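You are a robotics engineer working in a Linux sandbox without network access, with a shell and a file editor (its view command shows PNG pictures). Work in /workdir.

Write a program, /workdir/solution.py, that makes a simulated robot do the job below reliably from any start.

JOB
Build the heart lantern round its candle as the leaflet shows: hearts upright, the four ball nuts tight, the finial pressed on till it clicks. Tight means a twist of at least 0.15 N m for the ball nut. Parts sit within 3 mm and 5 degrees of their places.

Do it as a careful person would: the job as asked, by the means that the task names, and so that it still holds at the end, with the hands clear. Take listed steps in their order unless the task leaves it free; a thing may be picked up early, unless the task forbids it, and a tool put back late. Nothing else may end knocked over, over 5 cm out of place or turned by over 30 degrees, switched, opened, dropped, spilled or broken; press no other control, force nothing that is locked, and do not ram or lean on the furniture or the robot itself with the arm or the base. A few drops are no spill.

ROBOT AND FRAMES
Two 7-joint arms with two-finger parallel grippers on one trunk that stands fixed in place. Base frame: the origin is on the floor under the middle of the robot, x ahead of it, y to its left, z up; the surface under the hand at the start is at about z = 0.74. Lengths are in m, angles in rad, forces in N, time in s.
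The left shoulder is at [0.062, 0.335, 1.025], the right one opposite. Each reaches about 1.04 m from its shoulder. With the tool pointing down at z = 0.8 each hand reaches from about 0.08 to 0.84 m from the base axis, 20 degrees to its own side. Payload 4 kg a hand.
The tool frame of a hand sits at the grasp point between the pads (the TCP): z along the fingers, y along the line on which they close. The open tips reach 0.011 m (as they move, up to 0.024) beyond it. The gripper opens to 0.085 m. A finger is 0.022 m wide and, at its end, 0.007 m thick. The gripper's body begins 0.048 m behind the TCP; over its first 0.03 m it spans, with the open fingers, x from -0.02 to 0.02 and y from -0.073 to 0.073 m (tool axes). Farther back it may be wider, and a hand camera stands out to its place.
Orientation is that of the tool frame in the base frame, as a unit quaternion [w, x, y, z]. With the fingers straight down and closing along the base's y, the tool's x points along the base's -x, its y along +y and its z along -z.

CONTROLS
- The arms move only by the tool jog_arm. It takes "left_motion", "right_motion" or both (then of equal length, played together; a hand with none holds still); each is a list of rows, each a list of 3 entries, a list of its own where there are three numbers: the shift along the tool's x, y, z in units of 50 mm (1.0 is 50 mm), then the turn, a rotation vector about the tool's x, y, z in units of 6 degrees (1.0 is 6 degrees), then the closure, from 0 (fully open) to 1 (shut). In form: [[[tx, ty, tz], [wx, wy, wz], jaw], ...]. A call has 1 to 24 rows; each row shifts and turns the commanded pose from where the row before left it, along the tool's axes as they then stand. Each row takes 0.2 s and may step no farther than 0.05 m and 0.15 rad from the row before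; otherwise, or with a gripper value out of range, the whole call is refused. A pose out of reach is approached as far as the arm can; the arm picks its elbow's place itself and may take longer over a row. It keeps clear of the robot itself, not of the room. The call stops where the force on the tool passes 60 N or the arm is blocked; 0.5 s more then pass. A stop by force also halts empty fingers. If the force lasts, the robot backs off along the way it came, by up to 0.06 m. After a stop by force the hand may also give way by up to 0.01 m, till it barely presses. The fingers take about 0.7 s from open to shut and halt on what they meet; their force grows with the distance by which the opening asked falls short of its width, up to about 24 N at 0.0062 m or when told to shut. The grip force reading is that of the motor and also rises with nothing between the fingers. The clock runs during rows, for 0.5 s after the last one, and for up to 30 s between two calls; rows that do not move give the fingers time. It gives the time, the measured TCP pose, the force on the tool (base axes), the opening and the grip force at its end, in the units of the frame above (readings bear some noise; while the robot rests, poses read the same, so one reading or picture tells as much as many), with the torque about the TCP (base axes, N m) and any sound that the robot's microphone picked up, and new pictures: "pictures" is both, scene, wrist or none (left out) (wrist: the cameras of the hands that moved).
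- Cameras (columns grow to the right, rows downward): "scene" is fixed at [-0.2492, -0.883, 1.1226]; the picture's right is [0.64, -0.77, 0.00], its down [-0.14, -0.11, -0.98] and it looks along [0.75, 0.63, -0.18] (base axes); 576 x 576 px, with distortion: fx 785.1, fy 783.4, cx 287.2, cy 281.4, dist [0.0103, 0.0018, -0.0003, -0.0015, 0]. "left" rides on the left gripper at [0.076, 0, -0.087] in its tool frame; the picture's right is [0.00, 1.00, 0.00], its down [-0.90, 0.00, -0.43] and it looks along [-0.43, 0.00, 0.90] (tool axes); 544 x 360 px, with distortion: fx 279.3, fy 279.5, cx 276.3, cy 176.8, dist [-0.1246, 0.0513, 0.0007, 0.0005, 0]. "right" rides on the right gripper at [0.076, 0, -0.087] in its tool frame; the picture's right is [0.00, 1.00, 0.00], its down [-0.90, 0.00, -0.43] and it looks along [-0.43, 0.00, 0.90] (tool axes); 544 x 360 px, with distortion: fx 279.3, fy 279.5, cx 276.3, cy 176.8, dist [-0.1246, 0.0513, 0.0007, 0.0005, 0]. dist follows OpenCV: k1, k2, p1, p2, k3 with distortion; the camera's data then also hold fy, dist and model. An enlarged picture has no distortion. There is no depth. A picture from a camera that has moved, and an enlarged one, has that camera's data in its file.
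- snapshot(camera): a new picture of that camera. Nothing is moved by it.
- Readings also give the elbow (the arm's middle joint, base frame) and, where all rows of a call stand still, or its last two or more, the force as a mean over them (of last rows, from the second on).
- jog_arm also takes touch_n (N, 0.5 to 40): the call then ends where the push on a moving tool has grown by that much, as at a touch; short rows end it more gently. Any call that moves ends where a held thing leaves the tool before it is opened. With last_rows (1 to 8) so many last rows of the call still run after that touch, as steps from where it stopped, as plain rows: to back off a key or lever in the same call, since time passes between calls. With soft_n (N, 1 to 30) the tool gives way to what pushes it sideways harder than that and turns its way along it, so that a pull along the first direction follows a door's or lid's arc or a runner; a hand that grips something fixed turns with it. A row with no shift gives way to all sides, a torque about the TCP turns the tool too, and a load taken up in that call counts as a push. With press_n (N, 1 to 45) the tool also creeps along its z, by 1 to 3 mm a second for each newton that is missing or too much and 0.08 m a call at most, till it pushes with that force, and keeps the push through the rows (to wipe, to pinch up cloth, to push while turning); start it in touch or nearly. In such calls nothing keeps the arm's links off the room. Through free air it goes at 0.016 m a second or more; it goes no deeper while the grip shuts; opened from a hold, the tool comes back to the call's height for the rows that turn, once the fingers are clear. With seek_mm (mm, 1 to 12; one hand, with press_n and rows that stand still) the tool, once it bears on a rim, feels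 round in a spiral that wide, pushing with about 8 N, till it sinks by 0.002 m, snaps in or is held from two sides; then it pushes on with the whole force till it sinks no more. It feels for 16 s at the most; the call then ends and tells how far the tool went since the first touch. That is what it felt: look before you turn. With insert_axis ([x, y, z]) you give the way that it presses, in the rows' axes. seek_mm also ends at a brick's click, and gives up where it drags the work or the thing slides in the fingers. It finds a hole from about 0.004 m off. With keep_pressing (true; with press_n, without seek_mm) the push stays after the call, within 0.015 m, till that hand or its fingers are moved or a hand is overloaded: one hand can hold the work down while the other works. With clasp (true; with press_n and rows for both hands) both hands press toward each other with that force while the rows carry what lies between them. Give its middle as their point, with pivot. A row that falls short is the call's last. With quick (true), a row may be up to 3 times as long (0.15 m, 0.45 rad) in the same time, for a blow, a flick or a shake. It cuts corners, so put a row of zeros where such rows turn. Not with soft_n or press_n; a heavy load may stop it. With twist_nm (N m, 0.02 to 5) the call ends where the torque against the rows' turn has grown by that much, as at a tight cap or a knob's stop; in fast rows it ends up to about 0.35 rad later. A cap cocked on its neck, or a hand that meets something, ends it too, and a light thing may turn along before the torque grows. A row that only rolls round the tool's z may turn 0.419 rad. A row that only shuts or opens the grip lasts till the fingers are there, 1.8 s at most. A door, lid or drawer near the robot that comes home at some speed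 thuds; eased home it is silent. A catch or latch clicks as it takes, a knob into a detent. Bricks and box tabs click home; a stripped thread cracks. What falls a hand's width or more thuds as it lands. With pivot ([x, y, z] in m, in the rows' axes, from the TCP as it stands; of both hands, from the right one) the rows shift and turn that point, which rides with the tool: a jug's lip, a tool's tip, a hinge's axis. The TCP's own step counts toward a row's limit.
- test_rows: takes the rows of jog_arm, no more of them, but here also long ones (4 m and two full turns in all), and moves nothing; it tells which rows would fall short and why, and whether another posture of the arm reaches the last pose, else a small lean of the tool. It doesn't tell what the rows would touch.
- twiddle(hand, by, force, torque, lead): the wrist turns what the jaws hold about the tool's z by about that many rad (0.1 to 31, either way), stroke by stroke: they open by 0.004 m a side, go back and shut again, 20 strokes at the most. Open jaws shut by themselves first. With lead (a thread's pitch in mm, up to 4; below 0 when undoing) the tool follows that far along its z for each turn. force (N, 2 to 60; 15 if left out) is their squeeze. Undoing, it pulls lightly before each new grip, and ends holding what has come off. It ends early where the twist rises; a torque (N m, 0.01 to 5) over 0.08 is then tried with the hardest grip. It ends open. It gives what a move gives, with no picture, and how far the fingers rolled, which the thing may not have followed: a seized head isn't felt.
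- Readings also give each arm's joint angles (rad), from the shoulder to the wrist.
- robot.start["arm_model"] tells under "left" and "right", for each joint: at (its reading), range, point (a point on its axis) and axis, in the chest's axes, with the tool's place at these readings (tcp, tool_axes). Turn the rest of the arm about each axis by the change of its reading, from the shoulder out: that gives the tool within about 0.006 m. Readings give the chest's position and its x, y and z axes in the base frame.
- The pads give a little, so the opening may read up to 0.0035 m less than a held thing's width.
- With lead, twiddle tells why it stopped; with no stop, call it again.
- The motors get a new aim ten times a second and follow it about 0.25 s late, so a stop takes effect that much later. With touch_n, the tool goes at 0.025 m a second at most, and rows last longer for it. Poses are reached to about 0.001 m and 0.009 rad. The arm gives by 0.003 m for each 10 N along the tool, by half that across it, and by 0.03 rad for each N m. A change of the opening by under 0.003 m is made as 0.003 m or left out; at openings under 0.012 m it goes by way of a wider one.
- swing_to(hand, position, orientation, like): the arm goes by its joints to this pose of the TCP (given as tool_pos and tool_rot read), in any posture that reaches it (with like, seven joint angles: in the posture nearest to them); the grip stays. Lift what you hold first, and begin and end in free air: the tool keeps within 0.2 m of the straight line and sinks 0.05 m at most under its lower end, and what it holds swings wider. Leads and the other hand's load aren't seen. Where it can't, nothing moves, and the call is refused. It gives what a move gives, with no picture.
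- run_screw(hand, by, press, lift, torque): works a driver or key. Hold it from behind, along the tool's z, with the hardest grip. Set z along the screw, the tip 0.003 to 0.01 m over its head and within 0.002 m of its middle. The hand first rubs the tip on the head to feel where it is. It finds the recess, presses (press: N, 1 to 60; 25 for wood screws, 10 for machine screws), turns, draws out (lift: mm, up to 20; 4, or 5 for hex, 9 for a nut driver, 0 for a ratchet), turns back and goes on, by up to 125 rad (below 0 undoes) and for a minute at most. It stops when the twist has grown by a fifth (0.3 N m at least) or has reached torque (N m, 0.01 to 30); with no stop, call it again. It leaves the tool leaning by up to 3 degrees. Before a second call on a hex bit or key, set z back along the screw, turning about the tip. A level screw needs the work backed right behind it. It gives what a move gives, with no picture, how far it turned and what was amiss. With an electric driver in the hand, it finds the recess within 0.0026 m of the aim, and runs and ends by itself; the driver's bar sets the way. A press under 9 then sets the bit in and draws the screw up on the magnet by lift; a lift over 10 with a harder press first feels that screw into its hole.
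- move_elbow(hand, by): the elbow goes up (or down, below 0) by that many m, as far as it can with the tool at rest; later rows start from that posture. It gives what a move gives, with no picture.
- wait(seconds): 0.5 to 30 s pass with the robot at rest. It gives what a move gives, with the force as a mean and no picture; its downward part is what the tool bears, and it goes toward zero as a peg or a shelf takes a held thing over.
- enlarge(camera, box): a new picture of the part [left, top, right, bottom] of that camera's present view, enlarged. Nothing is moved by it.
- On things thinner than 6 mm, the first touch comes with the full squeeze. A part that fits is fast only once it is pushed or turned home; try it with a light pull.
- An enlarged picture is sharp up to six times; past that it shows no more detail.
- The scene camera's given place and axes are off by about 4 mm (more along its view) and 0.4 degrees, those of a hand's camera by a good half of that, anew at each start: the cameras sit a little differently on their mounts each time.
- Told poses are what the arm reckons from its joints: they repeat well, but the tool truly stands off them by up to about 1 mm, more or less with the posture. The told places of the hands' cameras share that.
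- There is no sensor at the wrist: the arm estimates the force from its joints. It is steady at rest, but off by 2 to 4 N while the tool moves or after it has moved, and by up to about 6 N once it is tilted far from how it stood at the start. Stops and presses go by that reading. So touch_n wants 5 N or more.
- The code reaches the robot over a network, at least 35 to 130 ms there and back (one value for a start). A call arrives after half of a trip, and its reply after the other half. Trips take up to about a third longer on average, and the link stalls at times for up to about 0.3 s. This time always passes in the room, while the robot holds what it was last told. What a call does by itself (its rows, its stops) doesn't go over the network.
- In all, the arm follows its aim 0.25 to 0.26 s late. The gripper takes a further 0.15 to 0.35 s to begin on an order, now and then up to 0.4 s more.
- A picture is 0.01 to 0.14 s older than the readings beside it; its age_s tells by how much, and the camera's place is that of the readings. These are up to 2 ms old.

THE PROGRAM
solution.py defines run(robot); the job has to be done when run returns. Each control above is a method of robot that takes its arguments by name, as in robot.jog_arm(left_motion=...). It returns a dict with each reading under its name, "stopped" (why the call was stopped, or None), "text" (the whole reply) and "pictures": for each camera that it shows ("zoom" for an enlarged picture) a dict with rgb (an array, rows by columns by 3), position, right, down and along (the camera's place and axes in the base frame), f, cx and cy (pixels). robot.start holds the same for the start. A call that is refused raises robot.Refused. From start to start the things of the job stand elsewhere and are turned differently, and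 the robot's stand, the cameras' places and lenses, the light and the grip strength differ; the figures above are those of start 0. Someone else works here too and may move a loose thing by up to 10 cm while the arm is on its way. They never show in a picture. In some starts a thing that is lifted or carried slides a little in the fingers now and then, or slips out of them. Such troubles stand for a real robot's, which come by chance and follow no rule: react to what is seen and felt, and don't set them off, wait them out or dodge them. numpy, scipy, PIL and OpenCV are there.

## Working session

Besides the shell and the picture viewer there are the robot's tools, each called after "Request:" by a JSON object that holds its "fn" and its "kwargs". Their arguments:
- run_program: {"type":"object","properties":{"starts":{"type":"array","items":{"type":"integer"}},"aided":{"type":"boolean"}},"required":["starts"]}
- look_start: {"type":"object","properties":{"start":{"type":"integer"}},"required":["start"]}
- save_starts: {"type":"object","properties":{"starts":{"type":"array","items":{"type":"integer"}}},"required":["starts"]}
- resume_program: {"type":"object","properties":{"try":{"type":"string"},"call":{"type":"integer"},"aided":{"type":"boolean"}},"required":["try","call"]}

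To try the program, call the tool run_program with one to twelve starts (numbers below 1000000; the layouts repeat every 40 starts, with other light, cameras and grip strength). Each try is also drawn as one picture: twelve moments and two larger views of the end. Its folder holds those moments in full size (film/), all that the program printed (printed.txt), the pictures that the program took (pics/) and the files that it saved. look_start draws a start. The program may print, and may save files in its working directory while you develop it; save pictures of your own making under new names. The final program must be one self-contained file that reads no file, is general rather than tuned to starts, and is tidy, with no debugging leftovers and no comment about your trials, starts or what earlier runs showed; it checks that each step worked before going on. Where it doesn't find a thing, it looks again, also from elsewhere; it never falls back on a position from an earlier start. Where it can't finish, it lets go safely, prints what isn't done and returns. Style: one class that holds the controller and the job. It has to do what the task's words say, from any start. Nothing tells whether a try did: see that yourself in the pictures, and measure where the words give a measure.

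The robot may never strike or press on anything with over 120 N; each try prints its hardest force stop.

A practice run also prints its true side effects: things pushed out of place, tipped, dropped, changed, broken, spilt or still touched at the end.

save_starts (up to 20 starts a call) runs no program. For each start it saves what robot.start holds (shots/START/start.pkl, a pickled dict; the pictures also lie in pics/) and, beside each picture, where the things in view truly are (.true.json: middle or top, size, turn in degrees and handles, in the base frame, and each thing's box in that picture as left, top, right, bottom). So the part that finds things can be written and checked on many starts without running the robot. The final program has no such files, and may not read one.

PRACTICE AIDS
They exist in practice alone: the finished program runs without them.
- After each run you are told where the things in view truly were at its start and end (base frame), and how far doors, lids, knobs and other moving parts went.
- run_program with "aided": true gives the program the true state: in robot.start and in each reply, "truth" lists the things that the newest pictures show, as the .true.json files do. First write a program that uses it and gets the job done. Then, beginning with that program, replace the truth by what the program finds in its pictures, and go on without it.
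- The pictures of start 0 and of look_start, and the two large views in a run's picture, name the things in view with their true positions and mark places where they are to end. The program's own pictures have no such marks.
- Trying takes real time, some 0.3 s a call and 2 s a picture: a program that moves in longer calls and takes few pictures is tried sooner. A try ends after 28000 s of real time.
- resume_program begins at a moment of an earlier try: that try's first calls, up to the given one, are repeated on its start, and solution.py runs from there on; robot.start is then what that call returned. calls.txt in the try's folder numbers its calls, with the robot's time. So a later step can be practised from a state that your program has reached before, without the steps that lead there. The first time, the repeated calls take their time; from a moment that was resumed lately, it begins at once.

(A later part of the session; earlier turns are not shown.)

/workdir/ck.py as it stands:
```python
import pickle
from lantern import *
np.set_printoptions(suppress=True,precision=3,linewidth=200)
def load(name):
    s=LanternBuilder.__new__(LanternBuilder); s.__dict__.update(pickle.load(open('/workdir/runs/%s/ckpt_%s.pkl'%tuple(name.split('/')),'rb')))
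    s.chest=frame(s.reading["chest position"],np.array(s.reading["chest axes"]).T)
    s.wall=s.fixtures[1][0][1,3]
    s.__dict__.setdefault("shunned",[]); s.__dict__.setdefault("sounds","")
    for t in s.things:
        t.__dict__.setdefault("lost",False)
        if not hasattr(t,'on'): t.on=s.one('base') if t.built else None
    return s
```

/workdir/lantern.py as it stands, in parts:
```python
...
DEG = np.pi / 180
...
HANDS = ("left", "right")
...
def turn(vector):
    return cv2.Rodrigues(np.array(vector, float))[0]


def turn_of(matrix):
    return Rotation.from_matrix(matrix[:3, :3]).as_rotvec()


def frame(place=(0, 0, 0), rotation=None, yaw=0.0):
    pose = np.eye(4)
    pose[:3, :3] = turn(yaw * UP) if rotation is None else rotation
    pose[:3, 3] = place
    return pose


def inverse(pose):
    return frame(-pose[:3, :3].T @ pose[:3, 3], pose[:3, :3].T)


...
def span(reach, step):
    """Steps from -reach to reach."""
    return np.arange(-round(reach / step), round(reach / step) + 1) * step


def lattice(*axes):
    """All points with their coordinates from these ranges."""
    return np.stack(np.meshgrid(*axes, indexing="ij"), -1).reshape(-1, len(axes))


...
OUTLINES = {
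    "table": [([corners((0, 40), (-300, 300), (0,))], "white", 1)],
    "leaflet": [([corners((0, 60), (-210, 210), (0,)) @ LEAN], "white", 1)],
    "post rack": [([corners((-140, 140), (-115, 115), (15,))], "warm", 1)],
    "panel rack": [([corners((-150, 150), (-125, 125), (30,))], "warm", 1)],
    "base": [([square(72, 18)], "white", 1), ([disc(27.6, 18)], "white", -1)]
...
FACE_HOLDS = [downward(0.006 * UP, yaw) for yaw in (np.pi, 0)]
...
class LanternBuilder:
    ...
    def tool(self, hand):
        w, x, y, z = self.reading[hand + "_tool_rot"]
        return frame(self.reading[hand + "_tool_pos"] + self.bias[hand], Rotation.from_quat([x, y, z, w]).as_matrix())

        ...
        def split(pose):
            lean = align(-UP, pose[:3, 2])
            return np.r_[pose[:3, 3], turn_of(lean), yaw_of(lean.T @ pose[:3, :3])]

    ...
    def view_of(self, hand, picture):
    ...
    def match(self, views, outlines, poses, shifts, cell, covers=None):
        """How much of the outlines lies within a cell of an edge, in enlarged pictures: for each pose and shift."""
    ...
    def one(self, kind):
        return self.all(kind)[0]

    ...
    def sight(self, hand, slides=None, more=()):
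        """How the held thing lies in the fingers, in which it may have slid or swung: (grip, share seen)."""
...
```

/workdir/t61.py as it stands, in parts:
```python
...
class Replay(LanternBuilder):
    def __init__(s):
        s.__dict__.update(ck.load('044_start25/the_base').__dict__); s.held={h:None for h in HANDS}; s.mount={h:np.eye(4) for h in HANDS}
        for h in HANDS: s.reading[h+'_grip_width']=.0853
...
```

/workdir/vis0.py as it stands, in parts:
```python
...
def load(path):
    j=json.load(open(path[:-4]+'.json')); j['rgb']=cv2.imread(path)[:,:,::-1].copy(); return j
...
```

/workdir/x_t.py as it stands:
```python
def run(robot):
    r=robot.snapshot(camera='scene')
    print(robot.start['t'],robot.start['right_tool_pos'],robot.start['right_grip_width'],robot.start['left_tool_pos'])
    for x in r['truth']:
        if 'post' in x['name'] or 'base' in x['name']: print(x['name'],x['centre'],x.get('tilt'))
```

```bash
cd /workdir && cat src/50_find.py | sed -n 120,294p; cat t63.py; sed -n 110,191p src/20_kit.py
```

```text
            for pose in poses[:count]:
                self.add(kind, pose)
        self.wall = max(0.54, self.one("post rack").pose[1, 3] + 0.28)
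        self.fixtures = [(frame([self.front, 0, TABLE]), block((0, 900), (-900, 900), (-50, 0))),
                         (frame([0, self.wall, TABLE]), block((0, 1200), (0, 200), (0, 900)))]
        return None

    def calibrate(self, hand):
        """Finds how the camera sits on the hand, from views of the base from several sides."""
        base = self.one("base")
        self.use(hand)
        for _ in range(3):
            views = []
            for yaw, pitch, shift in ((180, -25, (0.07, 0.03)), (100, 0, (0.02, 0.04)), (180, 0, (0.03, -0.04)),
                                      (260, 0, (0.02, -0.04))):
                pose = downward(base.pose[:3, 3] + 0.2 * UP, yaw * DEG, pitch * DEG) @ frame([-shift[0], shift[1], 0])
                while self.slack(hand, pose) < 0:
                    pose[:2, 3] -= 0.02 * self.stretch(hand, pose)[:2]
                self.travel(hand, pose)
                views.append(self.look_at(hand, apply(base.pose, square(80, 18))))
            pose, share = self.fit(views, OUTLINES["base"], base.pose, (5, 5, 0, 0, 0, 3), reach=0.007,
                                   covers=self.obstacles([base]), calibrate=True)
            if share > 0.78:
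                base.pose = pose
                return
            self.mount[hand] = np.eye(4)
            self.recover(base)
            self.use(hand)
        raise Trouble(f"the {hand} camera couldn't be set up")

    def locate(self, views, kind, pose, yaws, shifts, cell, covers=None):
        """Which of a pose's turns and shifts matches the pictures best: (score, pose)."""
        poses = [frame(pose[:3, 3], turn(yaw * DEG * UP) @ pose[:3, :3]) for yaw in yaws]
        scores = self.match(views, outlines_of(kind, pose), poses, shifts, cell, covers)
        liking = scores - 0.002 / cell * np.linalg.norm(shifts, axis=1) * (covers is not None)
        k, j = np.unravel_index(liking.argmax(), scores.shape)
        return scores[k, j], frame(shifts[j]) @ poses[k]

    def spot(self, hand, thing, radius=0.012):
        """Looks closely at a thing where it is thought to be, and notes where it is; gives the picture."""
        outlines, play = outlines_of(thing.kind, thing.pose), play_of(thing.kind, thing.pose)
        top, held = np.vstack(outlines[0][0]), self.held[hand]
        view = self.look_at(hand, apply(thing.pose, top), radius + 0.005)
        covers = self.obstacles([thing])
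        if held:
            covers += [(view.tool @ held.grip, solid) for solid in SOLIDS[held.kind]]
        cell = np.clip(np.ptp(top, axis=0).max() / 44, 0.5 * MM, 1.2 * MM)
        score, pose = self.locate([view], thing.kind, thing.pose, np.unique(np.arange(-3, 4) * play[5]),
                                  lattice(*[span(radius, cell)] * 2, [0]), cell, covers)
        pose, share = self.fit([view], outlines, pose, play, reach=2.5 * cell, covers=covers)
        if min(score, share) < 0.45:
            thing.lost = True
            raise Trouble(f"the {thing.kind} isn't where it was")
        if thing.on and not (thing.built and thing.kind == "post"):
            change = pose @ inverse(thing.pose) if thing.kind == "roof" else frame((pose - thing.pose)[:3, 3])
            self.put(thing.on, change @ thing.on.pose)
        self.put(thing, pose)
        return view

    def landmark(self):
        """The part by which the lantern is found: its base or, once that is on, its roof."""
        return self.one("roof" if self.one("roof").built else "base")

    def free_hand(self, place):
        """The empty hand nearest to a place, with the other one out of its way."""
        hand = min(HANDS, key=lambda hand: abs(self.shoulder[hand][1] - place[1]) + bool(self.held[hand]))
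        self.use(hand)
        return hand

    def scan(self, thing, place):
        """Poses round about a place at which a thing may be."""
        kind, hand, views = thing.kind, self.free_hand(place), []
        height = thing.pose[2, 3] if thing.built else TABLE + 0.08 * (kind in LYING)
        for dx, dy in ((-0.05, -0.12), (-0.15, 0), (-0.05, 0.12)):
            self.hover(hand, np.clip(place[0] + dx, 0.42, 0.6), np.clip(place[1] + dy, -0.45, 0.44))
            views.append(self.look_at(hand, square(160) + [*place, height]))
        places = lattice(*[span(0.18, 0.003)] * 2, [0])
        if thing.built:
            pose = frame([*place, height], thing.pose[:3, :3])
            return [self.locate(views, kind, pose, YAWS[kind], places, 0.003)[1]]
        if kind not in LYING:
            return self.find(kind, views, place - 0.16, place + 0.16)
        places[:, :2] += place
        places[:, 2] = self.surface(places)
        places = np.unique(np.vstack([places, np.minimum(places, [9, 9, TABLE + 0.003])]), axis=0)
        for pose, solid in self.obstacles():
            places = places[distance(places + 0.05 * UP, pose, solid) > 0.006]
        stances = [(frame(), UPRIGHT_YAWS[kind])]
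        stances += [(lying(kind, slope * DEG), range(0, 360, 4)) for slope in SLOPES.get(kind, ())]
        matches = [self.locate(views, kind, frame([*place, TABLE]) @ stance, yaws, places - [*place, TABLE], 0.003)
                   for stance, yaws in stances]
        poses = [pose for score, pose in sorted(matches, key=lambda match: -match[0])[:2] if score > 0.5]
        return self.fit_red_patch(views, place) + poses if kind in PANELS else poses

    def fit_fallen(self, views, kind, pose, covers):
        """The pose of a fallen thing, which may lie either way round or rolled, and the share of it that was found."""
        ends = [end for end in (pose, end_for_end(kind, pose)) if tilt_of(end) < 145 * DEG]
        if kind in PANELS:
            starts, play = [pose, *self.fit_red_patch(views, middle_of(kind, pose)[:2, 3])], (5, 5, 5, 4, 4, 4)
        elif kind == "post":
            starts, play = [end @ frame(yaw=roll * DEG) for end in ends for roll in (0, -22, 22)], (5, 5, 5, 7, 7, 12)
        else:
            starts, play = ends, (5, 5, 5, 9, 7, 0)
        pose, share = max((self.fit(views, FALLEN[kind], start, play, middle_of(kind, start), 0.008, covers)
                           for start in starts), key=lambda fit: fit[1])
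        in_view = np.mean([self.visible(view, apply(pose, skin(kind)), covers).mean() for view in views])
        return self.mouth_side(views, pose) if kind == "cup" else pose, share * (in_view > 0.4)

    def fit_propped(self, views, pose, covers):
        """The pose of a finial whose collar rests on something, and the share of it that was found, if that is most."""
        starts = [pose @ frame(rotation=turn([slope * DEG, 0, 0])) for slope in (15, 25, 40, 55)]
        pose, share = max((self.fit(views, OUTLINES["finial"], start, (4, 4, 4, 12, 12, 12), None, 0.006, covers)
                           for start in starts), key=lambda fit: fit[1])
        return pose, share * (share > 0.65)

    def mouth_side(self, views, pose):
        """Which way round the cup lies, by whether its inner rim shows on the end that is seen best."""
        view, pose = max(product(views, (pose, end_for_end("cup", pose))),
                         key=lambda pair: apply(inverse(pair[1]), pair[0].eye[:3, 3])[2])
        share = self.fit([view], OUTLINES["cup"][1:2], pose, (1, 1, 0, 0, 0, 0), pose, 0.0015)[1]
        return pose if share > 0.5 else end_for_end("cup", pose)

    def confirm(self, kind, pose):
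        """Looks closely from three sides at where a thing may be; gives its pose, or None."""
        cloud, views = apply(pose, skin(kind)), []
        x, y, _ = cloud.mean(0)
        hand, covers = self.free_hand((x, y)), self.obstacles()
        place = [max(x, 0.35), y, max(cloud[:, 2].max() + 0.11, 0.95)]
        for swing in (-1.3, 0, 1.3):
            self.approach(hand, downward(place, np.pi + swing) @ frame([0.02, 0, 0]))
            views.append(self.look_at(hand, cloud, 0.012))
        if fallen(kind, pose):
            pose, share = self.fit_fallen(views, kind, pose, covers)
        if not fallen(kind, pose):
            pose, play = frame(pose[:3, 3], yaw=yaw_of(pose)) if kind in LYING else pose, play_of(kind, pose)
            yaws = np.add.outer(np.arange(-3, 4) * play[5], (0, 90, 180, 270) if kind == "post" else 0)
            score, pose = self.locate(views, kind, pose, np.unique(yaws),
                                      lattice(*[span(0.007, MM)] * 2, span(0.012, 2 * MM)), MM, covers)
            pose, share = self.fit(views, OUTLINES[kind], pose, play + (0, 0, 3, 0, 0, 0), reach=0.003, covers=covers)
            sink = self.surface(pose[:3, 3]) + (STANCES.get(kind, frame()) - pose)[2, 3]
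            pose, share = raised(pose, sink * (abs(sink) < 0.004)), min(score, share)
        if kind == "finial" and share < 0.7:
            pose, share = max((pose, share), self.fit_propped(views, pose, covers), key=lambda fit: fit[1])
        twin = any(gap(other.pose, pose)[0] < 0.012 for other in self.things
                   if SOLIDS[other.kind] is SOLIDS[kind] and not other.lost)
        if share < (0.65 if fallen(kind, pose) else 0.5) or twin:
            return None
        return self.face_up(views, kind, pose) if kind in PANELS else pose

    def hunt(self, thing):
        """The pose of a lost thing; it is looked for round about, and then all over the table."""
        last = thing.pose[:2, 3]
        places = sorted(lattice(self.front + np.array([0.1, 0.32]), span(0.44, 0.22)),
                        key=lambda place: np.linalg.norm(place - last))
        for place in [last, *places]:
            for guess in self.scan(thing, place):
                if (pose := self.confirm(thing.kind, guess)) is not None:
                    return pose
        raise Stuck(f"the {thing.kind} wasn't found again")

    def recover(self, thing):
        """Finds a thing again. What has come out of the lantern has to be built in anew."""
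        whole = thing is self.landmark() or thing.kind == "base"
        if thing.built and not whole:
            self.recover(self.landmark())
        thing.lost = True
        pose = self.confirm(thing.kind, thing.pose) if thing.built else None
        if thing.built and whole:
            self.put(self.one("base"), (self.hunt(thing) if pose is None else pose)
                     @ inverse(thing.pose) @ self.one("base").pose)
        elif pose is None:
            self.done = [step for step in self.done if step != thing.built]
            thing.on, thing.built = None, None
            self.put(thing, self.hunt(thing))
        thing.lost = False
import sys,json,glob,time
from mock2 import *
s=Mock2(latest(16,'finding_the_parts')); print([ (t.kind,brief(t.pose)) for t in s.all('candle','leaflet','post rack')],s.shoulder,s.links)
old=s.things
s.mount={h:np.eye(4) for h in HANDS}
for h in HANDS: s.reading[h+'_grip_width']=.0853
views=[]
for f in [f for f in sorted(glob.glob('runs/058_start416/pics/*.png')) if 'zoom' not in f and '000_' not in f][:5]:
    d=json.load(open(f[:-3]+'json')); d['rgb']=cv2.imread(f)[:,:,::-1]; views.append(s.view_of(f.split('_')[-1][:-4],d))
print(s.take_stock(views),[ (t.kind,brief(t.pose)) for t in s.all('candle','leaflet','post rack')])
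pickle.dump((s.things,s.fixtures),open('t416.pkl','wb'))
for things in (old,s.things):
  s.things=things; t=s.one('candle')
  for hold in s.holds(t):
    tool=t.pose@hold
    if s.reaches('left',tool):
        body=s.body(opening('candle',hold))
        rooms=[round(1e3*s.clearance([backed(tool,w)],body,[t]),1) for w in (0,.008,.03,.06)]
        if min(rooms)>-3: print(brief(tool),'slack %.3f'%s.slack('left',s.lifted(t,tool)),rooms)
  print(s.plan('left',t,[frame([.525,.03,.749],yaw=y) for y in ALL_ROUND[::2]])[0])


def end_for_end(kind, pose):
    return middle_of(kind, pose) @ np.diag([-1, 1, -1, 1]) @ inverse(middle_of(kind, frame()))


def lying(kind, slope=0.0):
    """The pose of a fallen thing with its middle over the origin and its top toward -y."""
    height, middle = np.array(LYING[kind]) * MM
    height = height * np.cos(slope) + 0.95 * middle * abs(np.sin(slope))
    return frame(height * UP, turn([np.pi / 2 - slope, 0, 0])) @ frame(-middle * UP)


def across(kind, shift, yaw, lean):
    """A hold across a cup, candle or post that lies, so far from its middle toward its top."""
    radius, middle = np.array(LYING[kind]) * MM
    return frame((middle + shift) * UP, turn([-np.pi / 2, 0, 0])) @ pinch(radius, 2 * radius, yaw, lean)


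def rim_hold(x, z, swing, flip, lean=0.0):
    """A hold on a panel with the fingertips at a point (mm) of its face, the hand swung from the top
    toward +x and leant out of the panel's plane."""
    return (frame([x * MM, 0, z * MM], turn([0, swing, 0])) @ frame(0.012 * UP, turn([lean, 0, 0]))
            @ downward((tip_reach(0.004) - 0.012) * UP, flip))


def fallen(kind, pose):
    return kind in FALLEN and tilt_of(pose) > 5 * DEG


def pegged(kind, pose):
    """Whether this is the finial standing in a hole."""
    return kind == "finial" and tilt_of(pose) < 20 * DEG


def outlines_of(kind, pose):
    return (FALLEN if fallen(kind, pose) else OUTLINES)[kind]


def play_of(kind, pose):
    """How far (mm, degrees) a resting thing may be from where it seems to be."""
    return np.array(PLAY[kind] if kind in PLAY and not fallen(kind, pose) else (3, 3, 0, 0, 0, 2))


def skin(kind):
    """Points all over a thing."""
    return np.vstack([filling(solid) for solid in SOLIDS[kind]])


def girth(kind, hold):
    """How wide a thing is between the fingers; hold is the tool's pose in its frame."""
    if kind == "finial" and apply(hold, 0.02 * UP)[2] < -0.021:
        return 0.016
    return np.broadcast_to(GIRTHS[kind], 3)[abs(hold[:3, 1]).argmax()] * MM


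def opening(kind, hold):
    """How wide the fingers have to be on their way to a hold."""
    aside = abs(hold[1, 3]) if kind in PANELS else 0
    return girth(kind, hold) + max(0.011 if kind == "finial" else 0.017, 2 * aside + 0.007)


def settled(kind, hold):
    """The hold as it is once a thing with flat faces has come to lie between the pads."""
    if kind not in ("post", *PANELS) and not (kind == "finial" and abs(hold[1, 1]) > 0.9):
        return hold
    grip = inverse(hold)
    normal = grip[:3, abs(grip[1, :3]).argmax()]
    grip = frame(rotation=align(normal, [0, np.sign(normal[1]), 0])) @ grip
    return inverse(frame([0, -grip[1, 3], 0]) @ grip)


class Trouble(Exception):
    """A step didn't work out."""


class Slip(Trouble):
    """A thing came out of the fingers."""


class Stuck(Trouble):
    """A step didn't work out, and another try wouldn't help."""
```

```bash
cd /workdir && cat > t64.py <<'E'
import sys,json,glob,ck,time
from lantern import *
class R(LanternBuilder):
    def __init__(s):
        s.__dict__.update(ck.load('044_start25/the_base').__dict__); s.held={h:None for h in HANDS}; s.mount={h:np.eye(4) for h in HANDS}
        s.reading['right_grip_width']=.0136
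    def look_at(s,*a): return s.v
    def obstacles(s,*a): return []
s=R(); t=s.one('finial'); s.held['right']=t
runs=sorted(glob.glob('runs/058*')+glob.glob('runs/054*'))
for r in runs:
    if 'built' not in open(r+'/printed.txt').read() and '419' not in r: continue
    f=sorted(glob.glob(r+'/pics/*.png'),key=lambda f:int(f.split('/')[-1].split('_')[0]))[-1]
    d=json.load(open(f[:-3]+'json')); d['rgb']=cv2.imread(f)[:,:,::-1]; s.v=s.view_of('right',d)
    t.grip=inverse(FACE_HOLDS[0]); g,q=s.sight('right')
    sw=np.arange(-120,121,6); cell=.6e-3
    poses=[s.v.tool@frame([0,0,.009],turn([0,a*DEG,0]))@frame([0,0,-.009])@t.grip for a in sw]
    sh=lattice(span(.004,cell),span(.003,cell),span(.003,2*cell))@s.v.tool[:3,:3].T
    sc=s.match([s.v],OUTLINES['finial'],poses,sh,cell,[]).max(1)
    print(r[5:],'q%.2f'%q,np.round((g-t.grip)[:3,3]*1e3,1),'%.1f'%np.degrees(turn_of(g@inverse(t.grip))[1]),'best',sw[sc.argmax()],'%.2f'%sc.max(),'near0 %.2f'%sc[abs(sw)<10].max(),np.round(sc[::3],2))
E
python3 t64.py; python3 t63.py
```

```text
054_start32 q0.97 [ 1.9 -0.3  4. ] 1.5 best 0 0.93 near0 0.93 [0.14 0.37 0.79 0.72 0.66 0.66 0.73 0.77 0.46 0.3  0.28 0.3  0.36 0.41]
054_start33 q0.85 [-3.1 -2.4 -0.1] -1.5 best -6 0.90 near0 0.90 [0.73 0.76 0.79 0.8  0.79 0.79 0.71 0.68 0.27 0.23 0.24 0.23 0.19 0.31]
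054_start34 q1.00 [-0.5 -0.7  1.9] -1.0 best 0 0.92 near0 0.92 [0.79 0.71 0.7  0.82 0.83 0.81 0.75 0.8  0.3  0.2  0.2  0.22 0.25 0.36]
054_start37 q0.97 [0.1 1.6 0.1] 0.6 best 0 0.90 near0 0.90 [0.79 0.88 0.75 0.88 0.8  0.78 0.84 0.84 0.39 0.19 0.21 0.2  0.25 0.39]
054_start38 q1.00 [-0.4  0.5  1.1] -0.3 best 0 0.90 near0 0.90 [0.86 0.89 0.72 0.87 0.81 0.8  0.77 0.81 0.32 0.18 0.2  0.18 0.28 0.37]
054_start39 q0.51 [-0.9 -4.   0.7] 1.0 best -102 0.84 near0 0.65 [0.72 0.84 0.7  0.69 0.67 0.78 0.71 0.49 0.22 0.19 0.21 0.21 0.23 0.35]
054_start64 q1.00 [-1.7 -0.7  1.1] -0.3 best -54 0.90 near0 0.89 [0.81 0.71 0.71 0.83 0.84 0.84 0.79 0.8  0.25 0.16 0.19 0.18 0.18 0.34]
054_start65 q1.00 [-2.  -1.1 -0.9] -2.1 best 0 0.91 near0 0.91 [0.79 0.71 0.78 0.78 0.81 0.81 0.7  0.72 0.29 0.23 0.27 0.25 0.22 0.37]
054_start68 q1.00 [-2.2  0.2  0.5] -1.5 best 0 0.91 near0 0.91 [0.87 0.76 0.76 0.76 0.79 0.8  0.73 0.72 0.3  0.24 0.26 0.26 0.21 0.36]
054_start69 q1.00 [0.7 1.5 0.1] 1.9 best 0 0.90 near0 0.90 [0.41 0.88 0.72 0.85 0.74 0.74 0.81 0.83 0.43 0.19 0.2  0.19 0.28 0.37]
058_start400 q1.00 [-1.5  1.5  1.2] -0.1 best 0 0.90 near0 0.90 [0.81 0.88 0.72 0.81 0.82 0.79 0.77 0.8  0.25 0.18 0.2  0.19 0.17 0.38]
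058_start401 q1.00 [ 0.1 -0.2  1.7] 0.9 best 0 0.92 near0 0.92 [0.44 0.86 0.74 0.85 0.81 0.76 0.83 0.83 0.42 0.2  0.24 0.19 0.32 0.39]
058_start403 q0.82 [-3.4 -2.3  0.7] 0.3 best -6 0.90 near0 0.90 [0.85 0.79 0.8  0.89 0.78 0.84 0.73 0.74 0.26 0.24 0.25 0.27 0.22 0.3 ]
058_start406 q0.95 [ 1.3 -1.8  0.9] 1.0 best 0 0.92 near0 0.92 [0.3  0.85 0.7  0.83 0.75 0.72 0.81 0.84 0.44 0.23 0.28 0.18 0.34 0.36]
058_start409 q0.97 [1.3 0.6 2.7] 1.5 best 0 0.92 near0 0.92 [0.22 0.81 0.69 0.81 0.73 0.74 0.79 0.84 0.48 0.33 0.28 0.29 0.36 0.4 ]
058_start412 q0.90 [ 1.5 -2.1  1.6] -0.1 best 0 0.92 near0 0.92 [0.31 0.87 0.74 0.84 0.78 0.75 0.84 0.78 0.4  0.25 0.29 0.22 0.33 0.36]
058_start415 q1.00 [-0.2 -0.7  0.9] -0.4 best 0 0.90 near0 0.90 [0.81 0.82 0.68 0.81 0.81 0.8  0.78 0.82 0.3  0.18 0.19 0.2  0.32 0.42]
058_start419 q0.53 [-2.1 -0.3  2.9] -2.9 best 18 0.60 near0 0.51 [0.36 0.35 0.26 0.37 0.34 0.33 0.35 0.43 0.55 0.47 0.31 0.43 0.47 0.36]
058_start435 q1.00 [-2.8  1.1 -2.7] -3.8 best -6 0.86 near0 0.86 [0.66 0.64 0.8  0.7  0.75 0.82 0.71 0.32 0.3  0.21 0.26 0.25 0.22 0.32]
058_start436 q1.00 [-1.2 -1.3  1.2] -1.6 best 0 0.91 near0 0.91 [0.8  0.89 0.72 0.84 0.8  0.85 0.79 0.78 0.24 0.18 0.19 0.19 0.16 0.37]
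[('post rack', '(645,399,740) y-0 t0'), ('leaflet', '(843,79,740) y4 t31'), ('candle', '(826,465,740) y0 t0')] {'left': array([0.06 , 0.335, 1.025]), 'right': array([ 0.064, -0.334,  1.025])} [0.421 0.314 0.31 ]
None [('post rack', '(644,401,740) y0 t0'), ('leaflet', '(841,85,740) y4 t31'), ('candle', '(826,471,740) y0 t0')]
(826,465,806) y-15 t12 slack -0.001 [np.float64(-0.2), np.float64(-0.2), np.float64(5.9), np.float64(24.7)]
(826,465,806) y-0 t12 slack 0.005 [np.float64(-1.8), np.float64(-1.6), np.float64(5.1), 30.0]
(826,465,806) y15 t12 slack 0.005 [np.float64(3.6), np.float64(3.6), np.float64(8.6), np.float64(24.6)]
(826,465,806) y30 t12 slack 0.001 [np.float64(2.7), np.float64(2.7), np.float64(8.9), np.float64(15.8)]
(826,465,806) y60 t18 slack -0.000 [np.float64(-1.7), np.float64(-1.7), np.float64(-1.5), np.float64(3.9)]
-0.6938057628659203
(826,471,806) y-30 t18 slack 0.012 [np.float64(-2.3), np.float64(-1.1), np.float64(3.0), np.float64(5.1)]
(826,471,806) y-0 t12 slack 0.004 [np.float64(-0.4), np.float64(-0.5), np.float64(5.0), 30.0]
(826,471,806) y15 t12 slack 0.004 [np.float64(5.5), np.float64(5.4), np.float64(10.0), np.float64(26.5)]
(826,471,806) y15 t18 slack 0.036 [np.float64(-2.5), np.float64(-2.3), np.float64(-1.0), np.float64(16.6)]
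(826,471,806) y30 t12 slack 0.000 [np.float64(6.1), np.float64(6.1), np.float64(11.7), np.float64(19.0)]
(826,471,806) y30 t18 slack 0.030 [np.float64(-1.0), np.float64(-1.1), np.float64(1.1), np.float64(10.4)]
(826,471,806) y60 t18 slack -0.001 [np.float64(-2.4), np.float64(-2.4), np.float64(-2.3), np.float64(3.0)]
-0.5440121077572554
```

```bash
cd /workdir && grep -n "spreads(\|free_places(" src/*.py; sed -n 1,149p src/30_motion.py; grep -h "SIGHT.*finial" runs/0[345]*/log.txt | awk '{print $NF}' | sort | uniq -c | tr '\n' ' '; cat mock2.py
```

```text
src/70_job.py:31:    def free_places(self, thing, hand):
src/70_job.py:95:            return self.shift(thing, self.spreads(thing, STANCES.get(kind, frame()), self.holds(thing)))
src/70_job.py:102:    def spreads(self, thing, stance, *choices, hand="left"):
src/70_job.py:105:        for _, place in zip(range(10), self.free_places(thing, hand)):
src/70_job.py:121:            poses = effort > bearable and self.spreads(thing, stance, holds)
src/70_job.py:129:        self.set_down("left", self.take("left", thing, self.spreads(thing, new_stance, holds), holds))
src/75_panel.py:132:        goal = self.spreads(panel, stance, [hold], [onward], hand=hand)[0]
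src/90_run.py:60:                    goal = next(self.free_places(thing, hand)) @ raised(goal, -foot)

class LanternBuilder:
    """The controller and the job."""

    def __init__(self, robot):
        self.robot = robot
        self.reading = dict(robot.start)
        self.bias = {hand: np.zeros(3) for hand in HANDS}
        self.aim = {hand: self.tool(hand) for hand in HANDS}
        self.jaw = {hand: 0.0 for hand in HANDS}
        self.mount = {hand: np.eye(4) for hand in HANDS}
        self.seen = dict(self.aim)
        self.held = {hand: None for hand in HANDS}
        self.things = []
        self.fixtures = []
        self.shunned = []
        self.wall = np.inf
        self.done = []
        self.sounds = ""
        self.chest = frame(self.reading["chest position"], np.array(self.reading["chest axes"]).T)
        model = self.reading["arm_model"]
        self.shoulder = {hand: apply(self.chest, model[hand]["point"][1]) for hand in HANDS}
        chain = np.array(model["left"]["point"][1::2] + [model["left"]["tcp"]])
        self.links = np.linalg.norm(np.diff(chain, axis=0), axis=1)

    # ------------------------------------------------------------ readings

    def call(self, control, **arguments):
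        reply = getattr(self.robot, control)(**arguments)
        self.reading.update(reply)
        self.sounds += reply.get("heard") or ""
        return reply

    def tool(self, hand):
        w, x, y, z = self.reading[hand + "_tool_rot"]
        return frame(self.reading[hand + "_tool_pos"] + self.bias[hand], Rotation.from_quat([x, y, z, w]).as_matrix())

    def width(self, hand):
        return self.reading[hand + "_grip_width"]

    def force(self, hand):
        return np.array(self.reading[hand + "_contact_force"])

    # ------------------------------------------------------------ reach and room

    def stretch(self, hand, pose):
        """From the shoulder to the wrist."""
        return apply(pose, -self.links[2] * UP) - self.shoulder[hand]

    def posture(self, hand, pose):
        """The joint angles that reach a pose with the elbow up."""
        upper, fore = self.links[:2]
        way = self.stretch(hand, pose)
        length = np.clip(np.linalg.norm(way), upper - fore + MM, upper + fore - MM)
        heading = np.arctan2(way[1], way[0])
        bend = np.arccos((length ** 2 - upper ** 2 - fore ** 2) / (2 * upper * fore))
        lift = (np.arctan2(np.hypot(*way[:2]), way[2])
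                - np.arccos((upper ** 2 + length ** 2 - fore ** 2) / (2 * upper * length)))
        wrist = (turn(heading * UP) @ turn([0, lift + bend, 0])).T @ pose[:3, :3]
        side = 1 if hand == "left" else -1
        return np.array([-side * heading, lift, 0, bend, side * np.arctan2(wrist[1, 2], wrist[0, 2]),
                         tilt_of(wrist), side * np.arctan2(-wrist[2, 1], wrist[2, 0])])

    def kinematics(self, hand, joints):
        """The tool pose, the elbow and the Jacobian at these joint angles."""
        model, pose, points, axes = self.reading["arm_model"][hand], self.chest, [], []
        for point, axis, change in zip(np.array(model["point"]), np.array(model["axis"]), joints - model["at"]):
            points.append(apply(pose, point))
            axes.append(pose[:3, :3] @ axis)
            pose = pose @ frame(point, turn(change * axis)) @ frame(-point)
        pose = pose @ frame(model["tcp"], np.array(model["tool_axes"]).T)
        return pose, points[3], np.vstack([np.cross(axes, pose[:3, 3] - points).T, np.transpose(axes)])

    def elbow_room(self, joints, path):
        """How near the left elbow comes to the wall, as the arm follows a path with the least motion of its joints."""
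        least = np.inf
        for goal in np.repeat(path, 4, axis=0):
            pose, elbow, jacobian = self.kinematics("left", joints)
            miss = np.r_[(goal - pose)[:3, 3], turn_of(goal @ inverse(pose))]
            step = jacobian.T @ np.linalg.solve(jacobian @ jacobian.T + 4e-4 * np.eye(6), miss)
            joints, least = joints + step / max(1, 6 * abs(step).max()), min(least, self.wall - elbow[1])
        return least

    def slack(self, hand, pose):
        """How much farther the wrist could reach."""
        return self.links[:2].sum() - 0.011 - np.linalg.norm(self.stretch(hand, pose))

    def reaches(self, hand, pose):
        wrist = backed(pose, self.links[2])
        if self.slack(hand, pose) < 0 or wrist[0, 3] < 0.15 or apart(wrist, frame(self.shoulder[OTHER[hand]])) < 0.17:
            return False
        joints = abs(self.posture(hand, pose))
        return joints[3] < 2.3 and joints[4] < 2.0 and 0.3 < joints[5] < 1.9 and joints[6] < 2.65

    def strain(self, hand, pose):
        """How awkward a pose is for the wrist: rolled far, nearly straight, bent far, or near the wall or the trunk."""
        sway, bend, roll = abs(self.posture(hand, pose)[4:])
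        least = min(bend, self.posture(hand, raised(pose, 0.08))[5] + 0.1)
        x, y, _ = backed(pose, self.links[2])[:3, 3]
        near = max(6 * (y - self.wall + 0.16), 3 * (0.25 - x))
        return 0.02 * roll + 0.5 * np.maximum([roll - 2.3, 0.55 - least, bend - 1.7, sway - 1.6, near], 0).sum()

    def leaned(self, hand, pose):
        """The pose with the wrist leant toward the shoulder, or set more upright, as far as the arm demands."""
        for _ in range(60):
            sway, bend = abs(self.posture(hand, pose)[4:6])
            if self.slack(hand, pose) < 0:
                axis = np.cross(pose[:3, 2], pose[:3, 3] - self.shoulder[hand])
            elif (sway > 2.05 or not 0.28 < bend < 1.95) and tilt_of(pose) < 150 * DEG:
                axis = np.cross(pose[:3, 2], -UP)
            else:
                break
            pose = frame(pose[:3, 3], turn(axis / np.linalg.norm(axis) * DEG) @ pose[:3, :3])
        return pose

    def obstacles(self, without=()):
        """(pose, solid) of all that stands about."""
        skipped = [*without, *self.held.values()]
        return self.fixtures + [(thing.pose, solid) for thing in self.things
                                if not thing.lost and not any(thing is other for other in skipped)
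                                for solid in SOLIDS[thing.kind]]

    def body(self, width, thing=None):
        """Points on the hand and on what it holds, also once that has slid down, in the tool frame."""
        points = [filling(solid) for solid in hand_solids(width)]
        if thing:
            points += [apply(raised(thing.grip, slide), skin(thing.kind)) for slide in (0, 0.02)]
        return np.vstack(points)

    def clearance(self, poses, body, without=(), enough=0.03):
        """The least distance between a body at these poses and the things about."""
        points = np.vstack([apply(pose, body) for pose in poses])
        least = enough
        for pose, solid in self.obstacles(without):
            middle, size = apply(pose, solid[0]), abs(pose[:3, :3]) @ solid[1] + enough
            near = points[points[:, 2] < middle[2] + size[2]]
            near = near[(abs(near - middle) < size).all(1)]
            if len(near):
                least = min(least, distance(near, pose, solid).min())
        return least

    # ------------------------------------------------------------ moving

    def between(self, hand, start, goal, step):
        """Poses from start to goal; the wrist rolls the way that its joint allows."""
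        def split(pose):
            lean = align(-UP, pose[:3, 2])
            return np.r_[pose[:3, 3], turn_of(lean), yaw_of(lean.T @ pose[:3, :3])]

      1 q0.34       1 q0.35       1 q0.38       1 q0.45       1 q0.55       2 q0.57       1 q0.61       1 q0.64       3 q0.65       1 q0.66       1 q0.68       1 q0.73       2 q0.74       2 q0.75       4 q0.76       5 q0.77       4 q0.78       4 q0.79       8 q0.80       3 q0.81       2 q0.82       4 q0.83       4 q0.84       1 q0.85       1 q0.86       1 q0.87       3 q0.89       1 q0.90       2 q0.91       1 q0.93       2 q0.94       4 q0.95       5 q0.97       2 q0.98       2 q0.99     110 q1.00 """whole job with the arm's least-motion IK; reports how near the left elbow comes to the wall"""
import glob,os,io,contextlib
from mock import *
from ik import Arm
class Mock2(Mock):
    def __init__(s,name):
        s.arm=None; Mock.__init__(s,name); r=ck.load(name).reading; s.arm={h:Arm(r,h) for h in HANDS}; s.low=[]; s.swings=[]; s.inward=[]; s.calls=0
        for h in HANDS: s.sync(h)
    def sync(s,h):
        Mock.sync(s,h)
        if s.arm: a=s.arm[h]; s.reading[h+'_joint angles']=a.q.copy(); s.reading[h+'_elbow']=a.fk(a.q)[1][3]
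    def call(s,control,**a):
        s.calls+=1
        if control=='swing_to':
            arm=s.arm['left']; q0=arm.q.copy(); arm.q=np.array(a['like']); arm.to(s.P['left']); T=arm.fk((q0+arm.q)/2)[0]; s.swings.append(gap(T,s.P['left']))
            s.sync('left'); return {'stopped':None}
        if control=='move_elbow':
            arm=s.arm[a['hand']]; went=0
            while went<.45:
                T,P,J=arm.fk(arm.q); n=np.linalg.svd(J)[2][-1]; n=n/abs(n).max()*.05; q=arm.q.copy()
                dz=arm.fk(q+n)[1][3][2]-P[3][2]
                if abs(dz)<.002: break
                arm.q=q+n*np.sign(dz); arm.to(s.P[a['hand']]); went+=.05
            s.sync(a['hand']); return {'stopped':None}
        for h in HANDS:
            P=s.P[h]
            for t,w,j in a.get(h+'_motion',[]):
                P=P@frame(np.array(t)*.05,turn(np.array(w)*6*DEG)); e=s.arm[h].to(P)
                if h=='left': s.inward.append((e[2],s.arm[h].q[2],abs(s.arm[h].q[6]),-abs(s.arm[h].q[5]),abs(s.arm[h].q[5])))
                if h=='left': s.low.append((s.wall-e[1],s.step,brief(P),s.arm[h].q.round(1),[f.name for f in traceback.extract_stack()][-7:-2] if s.wall-e[1]<.11 else ''))
        return Mock.call(s,control,**a)
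    def recover(s,t): t.lost=False
    def find_grooves(s,hand,side,seat):
        goal=s.one('base').pose@seat; s.carry(hand,goal@frame([0,0,.182])); return goal
def latest(k,name):
    for d in sorted(glob.glob('runs/03[4-8]_start*'),reverse=True):
        if int(d.split('start')[1])%40==k and os.path.exists(f'{d}/ckpt_{name}.pkl'): return d[5:]+'/'+name
if __name__=='__main__':
    first=sys.argv[1]
    for k in map(int,sys.argv[2:]):
        np.random.seed(k); name=latest(k,first)
        if not name: continue
        s=Mock2(name); s.tilts=[120,130,160,115]; out='ok'; s.done=list(ck.load(name).done)
        with contextlib.redirect_stdout(io.StringIO()):
            try:
                while s.steps(): s.advance()
            except Trouble as e: out=f'{s.step}: {e}'
        low={}
        for m in s.low: low[m[1]]=min(low.get(m[1],m),m,key=lambda m:m[0])
        print(k,'wall %.3f'%s.wall,out,'calls',s.calls,'least %.3f'%min(m[0] for m in s.low),'swings',len(s.swings),np.max(s.swings+[(0,0)],0),'low z %.2f'%np.min(s.inward,0)[0],np.max(s.inward,0)[1:],flush=True)
        for m in low.values():
            if m[0]<.09: print('     %.3f'%m[0],*m[1:],flush=True)
```

```bash
cd /workdir && for f in $(grep -l "SIGHT.*finial" runs/0[345]*/log.txt); do grep -B4 "SIGHT.*finial.*q0\.[0-7]" $f | grep -v "fit[0-9]" | grep -v '^--' | cut -c1-90 | tail -2 | tr '\n' ' ' | sed "s|^|${f:5:13} |;s|$|\n|"; done; cat mock.py
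```

```text
032_start81/l   #540 t1631 l  (520.1,-224.0,891.0) y89.8 t36.8 F [0.1, -0.6, 1.3] Mz -0.14 w35.2 q-0.1,-   SIGHT #541 finial [-0.5 -0.1  0.8] 0.9deg q0.74 
032_start82/l   #623 t1765 l  (519.1,-224.7,889.4) y89.7 t36.6 F [0.5, 1.3, -0.6] Mz 0.09 w35.1 q-0.1,-1   SIGHT #624 finial [-0.5 -0.1  1. ] 0.7deg q0.78 
032_start86/l   #535 t1637 l  (519.8,257.7,888.0) y90.2 t45.8 F [0.4, -3.6, 1.5] Mz 0.04 w35.3 q-0.1,-0.   SIGHT #536 finial [ 0.5 -0.2  1.3] 0.8deg q0.61 
032_start87/l   #1426 t3081 l  (528.9,258.1,845.3) y89.4 t56.0 F [0.2, 0.7, -0.6] Mz 0.02 w35.2 q-0.1,-0   SIGHT #1427 finial [ 0.7  0.5 -0.1] 0.7deg q0.57 
032_start88/l   #571 t1767 l  (519.6,-224.2,890.0) y90.2 t36.4 F [-0.6, 0.0, -0.7] Mz -0.01 w35.1 q-0.1,   SIGHT #572 finial [-0.2  0.1  0.7] 0.5deg q0.77 
037_start169/   #760 t1918 l  (519.7,-224.6,890.7) y89.6 t36.4 F [0.3, 0.6, 0.3] Mz -0.18 w35.3 q-0.0,-1   SIGHT #761 finial [ 0.  -0.1  0.3] 0.6deg q0.76 
037_start172/   #949 t2088 l  (520.9,-222.5,846.1) y89.9 t46.2 F [-1.0, -0.3, -1.3] Mz 0.19 w35.2 q-0.3,   SIGHT #950 finial [ 0.3 -0.1  0.2] 0.8deg q0.73 
037_start174/   #673 t1874 l  (584.3,257.2,847.6) y104.3 t47.7 F [-2.4, 0.1, 0.5] Mz 0.31 w35.2 q0.1,-1.   SIGHT #674 finial [ 0.2  0.6 -0.3] 0.6deg q0.64 
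037_start176/   #821 t1897 l  (578.7,-221.0,846.0) y90.4 t46.1 F [-0.3, -2.0, 2.5] Mz 0.16 w35.3 q-0.1,-   SIGHT #822 finial [-0.6  0.8  0.7] 0.6deg q0.76 
038_start167/   #774 t1971 l  (523.2,257.0,888.1) y90.0 t46.3 F [0.9, 0.9, 1.9] Mz -0.26 w35.1 q-0.1,-0.   SIGHT #775 finial [ 0.7  0.4 -0.8] 0.7deg q0.55 
038_start169/   #854 t2101 l  (519.9,-225.1,892.3) y89.8 t36.4 F [-0.1, 0.6, -1.6] Mz -0.2 w35.3 q-0.0,-   SIGHT #855 finial [ 0.  -0.5  0.4] 0.9deg q0.77 
038_start170/   #698 t1888 l  (579.6,-225.0,890.9) y89.7 t36.5 F [-0.7, 2.2, 1.2] Mz -0.13 w35.1 q0.1,-1   SIGHT #699 finial [-0.7  0.3  0.8] 1.0deg q0.79 
038_start178/   #695 t1827 l  (520.0,258.3,845.2) y90.3 t56.2 F [0.6, 1.5, 3.7] Mz -0.27 w35.4 q-0.2,-0.   SIGHT #696 finial [ 0.3  0.3 -0.2] 0.4deg q0.45 
038_start200/   #665 t1838 l  (574.3,-224.3,890.4) y89.4 t36.2 F [1.9, -2.3, -0.4] Mz -0.11 w35.3 q0.0,-   SIGHT #666 finial [0.  0.1 0. ] 0.5deg q0.76 
038_start207/   #644 t1799 l  (525.6,257.0,887.1) y89.4 t46.4 F [-1.3, -1.9, 4.5] Mz 0.16 w35.1 q0.0,-0.   SIGHT #645 finial [-0.3 -0.   0.6] 0.7deg q0.57 
038_start210/   #709 t1977 l  (576.3,-223.7,890.8) y90.1 t36.5 F [0.9, -3.6, -0.4] Mz -0.18 w35.2 q0.2,-   SIGHT #710 finial [-0.9 -0.2  1.2] 1.2deg q0.77 
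038_start211/   #822 t2032 l  (575.3,-224.4,890.0) y89.8 t36.6 F [-0.1, 0.6, 0.6] Mz 0.1 w35.2 q0.4,-1.7   SIGHT #823 finial [0.2 0.5 0.6] 0.4deg q0.75 
038_start213/   #615 t1741 l  (579.1,-223.8,890.7) y90.2 t36.6 F [-1.4, 0.4, -1.8] Mz 0.09 w35.2 q0.0,-1   SIGHT #616 finial [-0.3  1.4 -0.1] 1.8deg q0.79 
038_start215/   #796 t2087 l  (526.7,-224.0,892.3) y89.7 t36.3 F [-1.5, 2.5, -0.9] Mz 0.14 w35.9 q-0.2,-   SIGHT #797 finial [-0.4  0.3  1. ] 0.2deg q0.77 
038_start217/   #618 t1781 l  (524.5,-224.1,889.6) y89.7 t36.3 F [-1.4, -2.4, -1.4] Mz 0.0 w35.4 q0.0,-1   SIGHT #619 finial [-0.   0.3  0.8] 1.0deg q0.75 
041_start201/   #595 t1735 l  (520.7,-224.3,890.2) y90.1 t36.2 F [1.6, 0.9, -2.1] Mz 0.0 w35.2 q0.2,-1.7   SIGHT #596 finial [-0.4 -0.3  0.8] 0.5deg q0.79 
041_start202/   #551 t1685 l  (519.7,-223.4,891.0) y89.6 t36.6 F [-2.3, -4.1, 0.7] Mz 0.23 w35.3 q-0.2,-   SIGHT #552 finial [-0.1  0.1  0.1] 0.5deg q0.78 
041_start218/   #578 t1763 l  (519.0,258.0,845.6) y90.4 t55.9 F [0.8, -1.9, 1.5] Mz -0.05 w35.3 q-0.2,-0   SIGHT #579 finial [ 0.6 -0.7 -0.1] 0.9deg q0.66 
041_start249/   #602 t1828 l  (519.2,-225.1,889.1) y90.2 t36.6 F [-0.8, 1.4, 0.8] Mz 0.29 w35.3 q-0.1,-1   SIGHT #603 finial [-0.2 -0.5  0.3] 0.6deg q0.77 
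041_start253/   #581 t1800 l  (578.5,-223.7,890.5) y89.7 t36.4 F [-0.5, -0.4, -0.1] Mz 0.09 w35.3 q-0.0,   SIGHT #582 finial [ 0.1 -0.4  0.3] 0.7deg q0.79 
052_start302/   #534 t982 r  (499.2,5.9,976.1) y86.0 t31.3 F [1.8, 1.5, -0.8] Mz -0.08 w13.6 q-0.1,0.7     SIGHT #535 finial [-0.2  0.2 -0.2] 1.9deg q0.65 
052_start305/   #448 t783 l  (521.4,-224.0,891.3) y90.2 t36.4 F [1.0, -5.1, 1.4] Mz 0.06 w35.2 q-0.1,-1.   SIGHT #449 finial [0.3 0.5 0.3] 0.9deg q0.78 
057_start179/   #126 t179 l  (504.0,335.6,795.0) y76.0 t18.1 F [0.3, 0.2, -1.8] Mz -0.19 w15.8 q0.1,-1.9   SIGHT #127 finial [ 0.3 -0.  -0.8] 0.4deg q0.74 
057_start215/   #129 t192 l  (545.7,239.4,795.6) y45.4 t18.0 F [-3.3, 0.6, 0.1] Mz -0.11 w16.0 q-0.1,-1.   SIGHT #130 finial [ 1.3  0.2 -2.2] 0.7deg q0.68 
057_start36/l   #144 t200 l  (577.8,225.7,796.0) y32.9 t18.1 F [-0.7, 1.8, -1.3] Mz -0.16 w16.0 q-0.2,-1   SIGHT #145 finial [ 0.9  0.3 -1.8] 1.3deg q0.76 
import pickle,sys,traceback
from lantern import *
import ck
def brief(T): return f"({T[0,3]*1e3:.0f},{T[1,3]*1e3:.0f},{T[2,3]*1e3:.0f}) y{np.degrees(yaw_of(T)):.0f} t{np.degrees(min(tilt_of(T),np.pi-tilt_of(T))):.0f}"
class Mock(LanternBuilder):
    loud=False; want=0
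    def __init__(s,name):
        s.__dict__.update(ck.load(name).__dict__); s.robot=SimpleNamespace(Refused=KeyError); s.bias={h:np.zeros(3) for h in HANDS}; s.seen=dict(s.aim); s.P=dict(s.aim); s.rows=0; s.step='x'; s.done=[]; s.notes=[]
        for h in HANDS: s.sync(h)
    def sync(s,h):
        P=s.P[h]; s.reading[h+'_tool_pos']=P[:3,3].copy(); x,y,z,w=Rotation.from_matrix(P[:3,:3]).as_quat(); s.reading[h+'_tool_rot']=[w,x,y,z]
        s.reading[h+'_joint angles']=s.posture(h,P); s.reading[h+'_elbow']=s.shoulder[h]+.4*UP
    def call(s,control,**a):
        r={'stopped':None,'heard':'snap' if 'press_n' in a else None}
        s.sounds+=r['heard'] or ''
        if control=='twiddle': r.update({'stopped':'rose to the torque','fingers rolled':a['by']}); s.reading[a['hand']+'_grip_width']=.032
        for h in HANDS:
            for t,w,j in a.get(h+'_motion',[]):
                s.P[h]=s.P[h]@frame(np.array(t)*.05,turn(np.array(w)*6*DEG)); s.rows+=1
                q=s.posture(h,s.P[h])
                if s.slack(h,s.P[h])<-.006 or abs(q[5])<.15 or abs(q[4])>2.4 or abs(q[5])>2.08 or abs(q[3])>2.5 or abs(q[6])>2.95: print('   !!reach',h,brief(s.P[h]),q.round(2),round(s.slack(h,s.P[h]),3),[f.name for f in traceback.extract_stack()][-6:-2])
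                s.reading[h+'_grip_width']=(1-j)*OPENING if j<1 else (girth(s.held[h].kind,inverse(s.held[h].grip)) if s.held[h] else s.want)
            s.sync(h)
            if s.loud and h+'_motion' in a: print('  ',h[0],brief(s.P[h]),s.posture(h,s.P[h]).round(1))
        return r
    def feel(s,hand,goal,force=8):
        t=s.held[hand]; who=sys._getframe(1).f_code.co_name
        if who=='set_on_stud': goal=raised(goal,.008)
        if who=='insert': goal=raised(goal,.002 if s.held[hand].kind=='post' else .006)
        if who=='walk_round': goal=raised(goal,.015)
        if who=='drag': goal=raised(goal,.022)
        if who=='fit_panel': goal=raised(goal,.009)
        if who=='lift_by_rim': s.want=.01
        if who=='hand_over': s.want=.013
        s.move(hand,goal); return 0
    def plan(s,hand,thing,goals,holds=None):
        out=LanternBuilder.plan(s,hand,thing,goals,holds)
        if out[1] is not None: s.want=girth(thing.kind,out[1])-.001
        return out
    def spot(s,*a): pass
    def put_aside(s,t): s.notes.append('aside '+t.kind); LanternBuilder.put_aside(s,t)
    def meeting(s,t,h):
        p=LanternBuilder.meeting(s,t,h); print("   meet",*[brief(p@x) for x in h]); return p
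    def turn_over(s,t,a,b,h):
        p=t.pose; s.picks=[]; LanternBuilder.turn_over(s,t,a,b,h); print('   turn',t.kind,round(np.degrees(tilt_of(a))),brief(p),'|',' > '.join(s.picks))
    def set_jaw(s,h,w):
        getattr(s,'picks',[]).append(f'{brief(s.aim[h])} s{s.strain(h,s.aim[h]):.2f}'); return LanternBuilder.set_jaw(s,h,w)
    def look(s,hand): return SimpleNamespace(tool=s.P[hand])
    def sight(s,hand,*a,**k): s.seen[hand]=s.P[hand]; return s.held[hand].grip,1
    def find_stud(s,hand,seat): return (s.one('base').pose@seat)[:3,3]
    def examine(s,nut):
        if not all(s.reaches('left',p) for p in s.round_views(nut)) or s.clearance(s.round_views(nut),s.body(.04),[nut])<.02: s.put_aside(nut); print('   aside')
        s.use('left')
        for p in s.round_views(nut): s.approach('left',p)
        if not hasattr(nut,'ex'):
            nut.ex=1
            if s.tilts: t=s.tilts.pop(); nut.pose=frame([*nut.pose[:2,3],s.surface(nut.pose[:3,3])],yaw=np.random.rand()*6)@tipped(t*DEG)
if __name__=='__main__':
    for name in sys.argv[1:]:
        s=Mock(name); s.tilts=[120,130,160]; print(name)
        for nm,step,*a in s.steps()[13:]:
            try: step(*a)
            except Trouble as e: print('  ',nm,e); break
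        else: s.withdraw(); print('  ok',s.rows)
```

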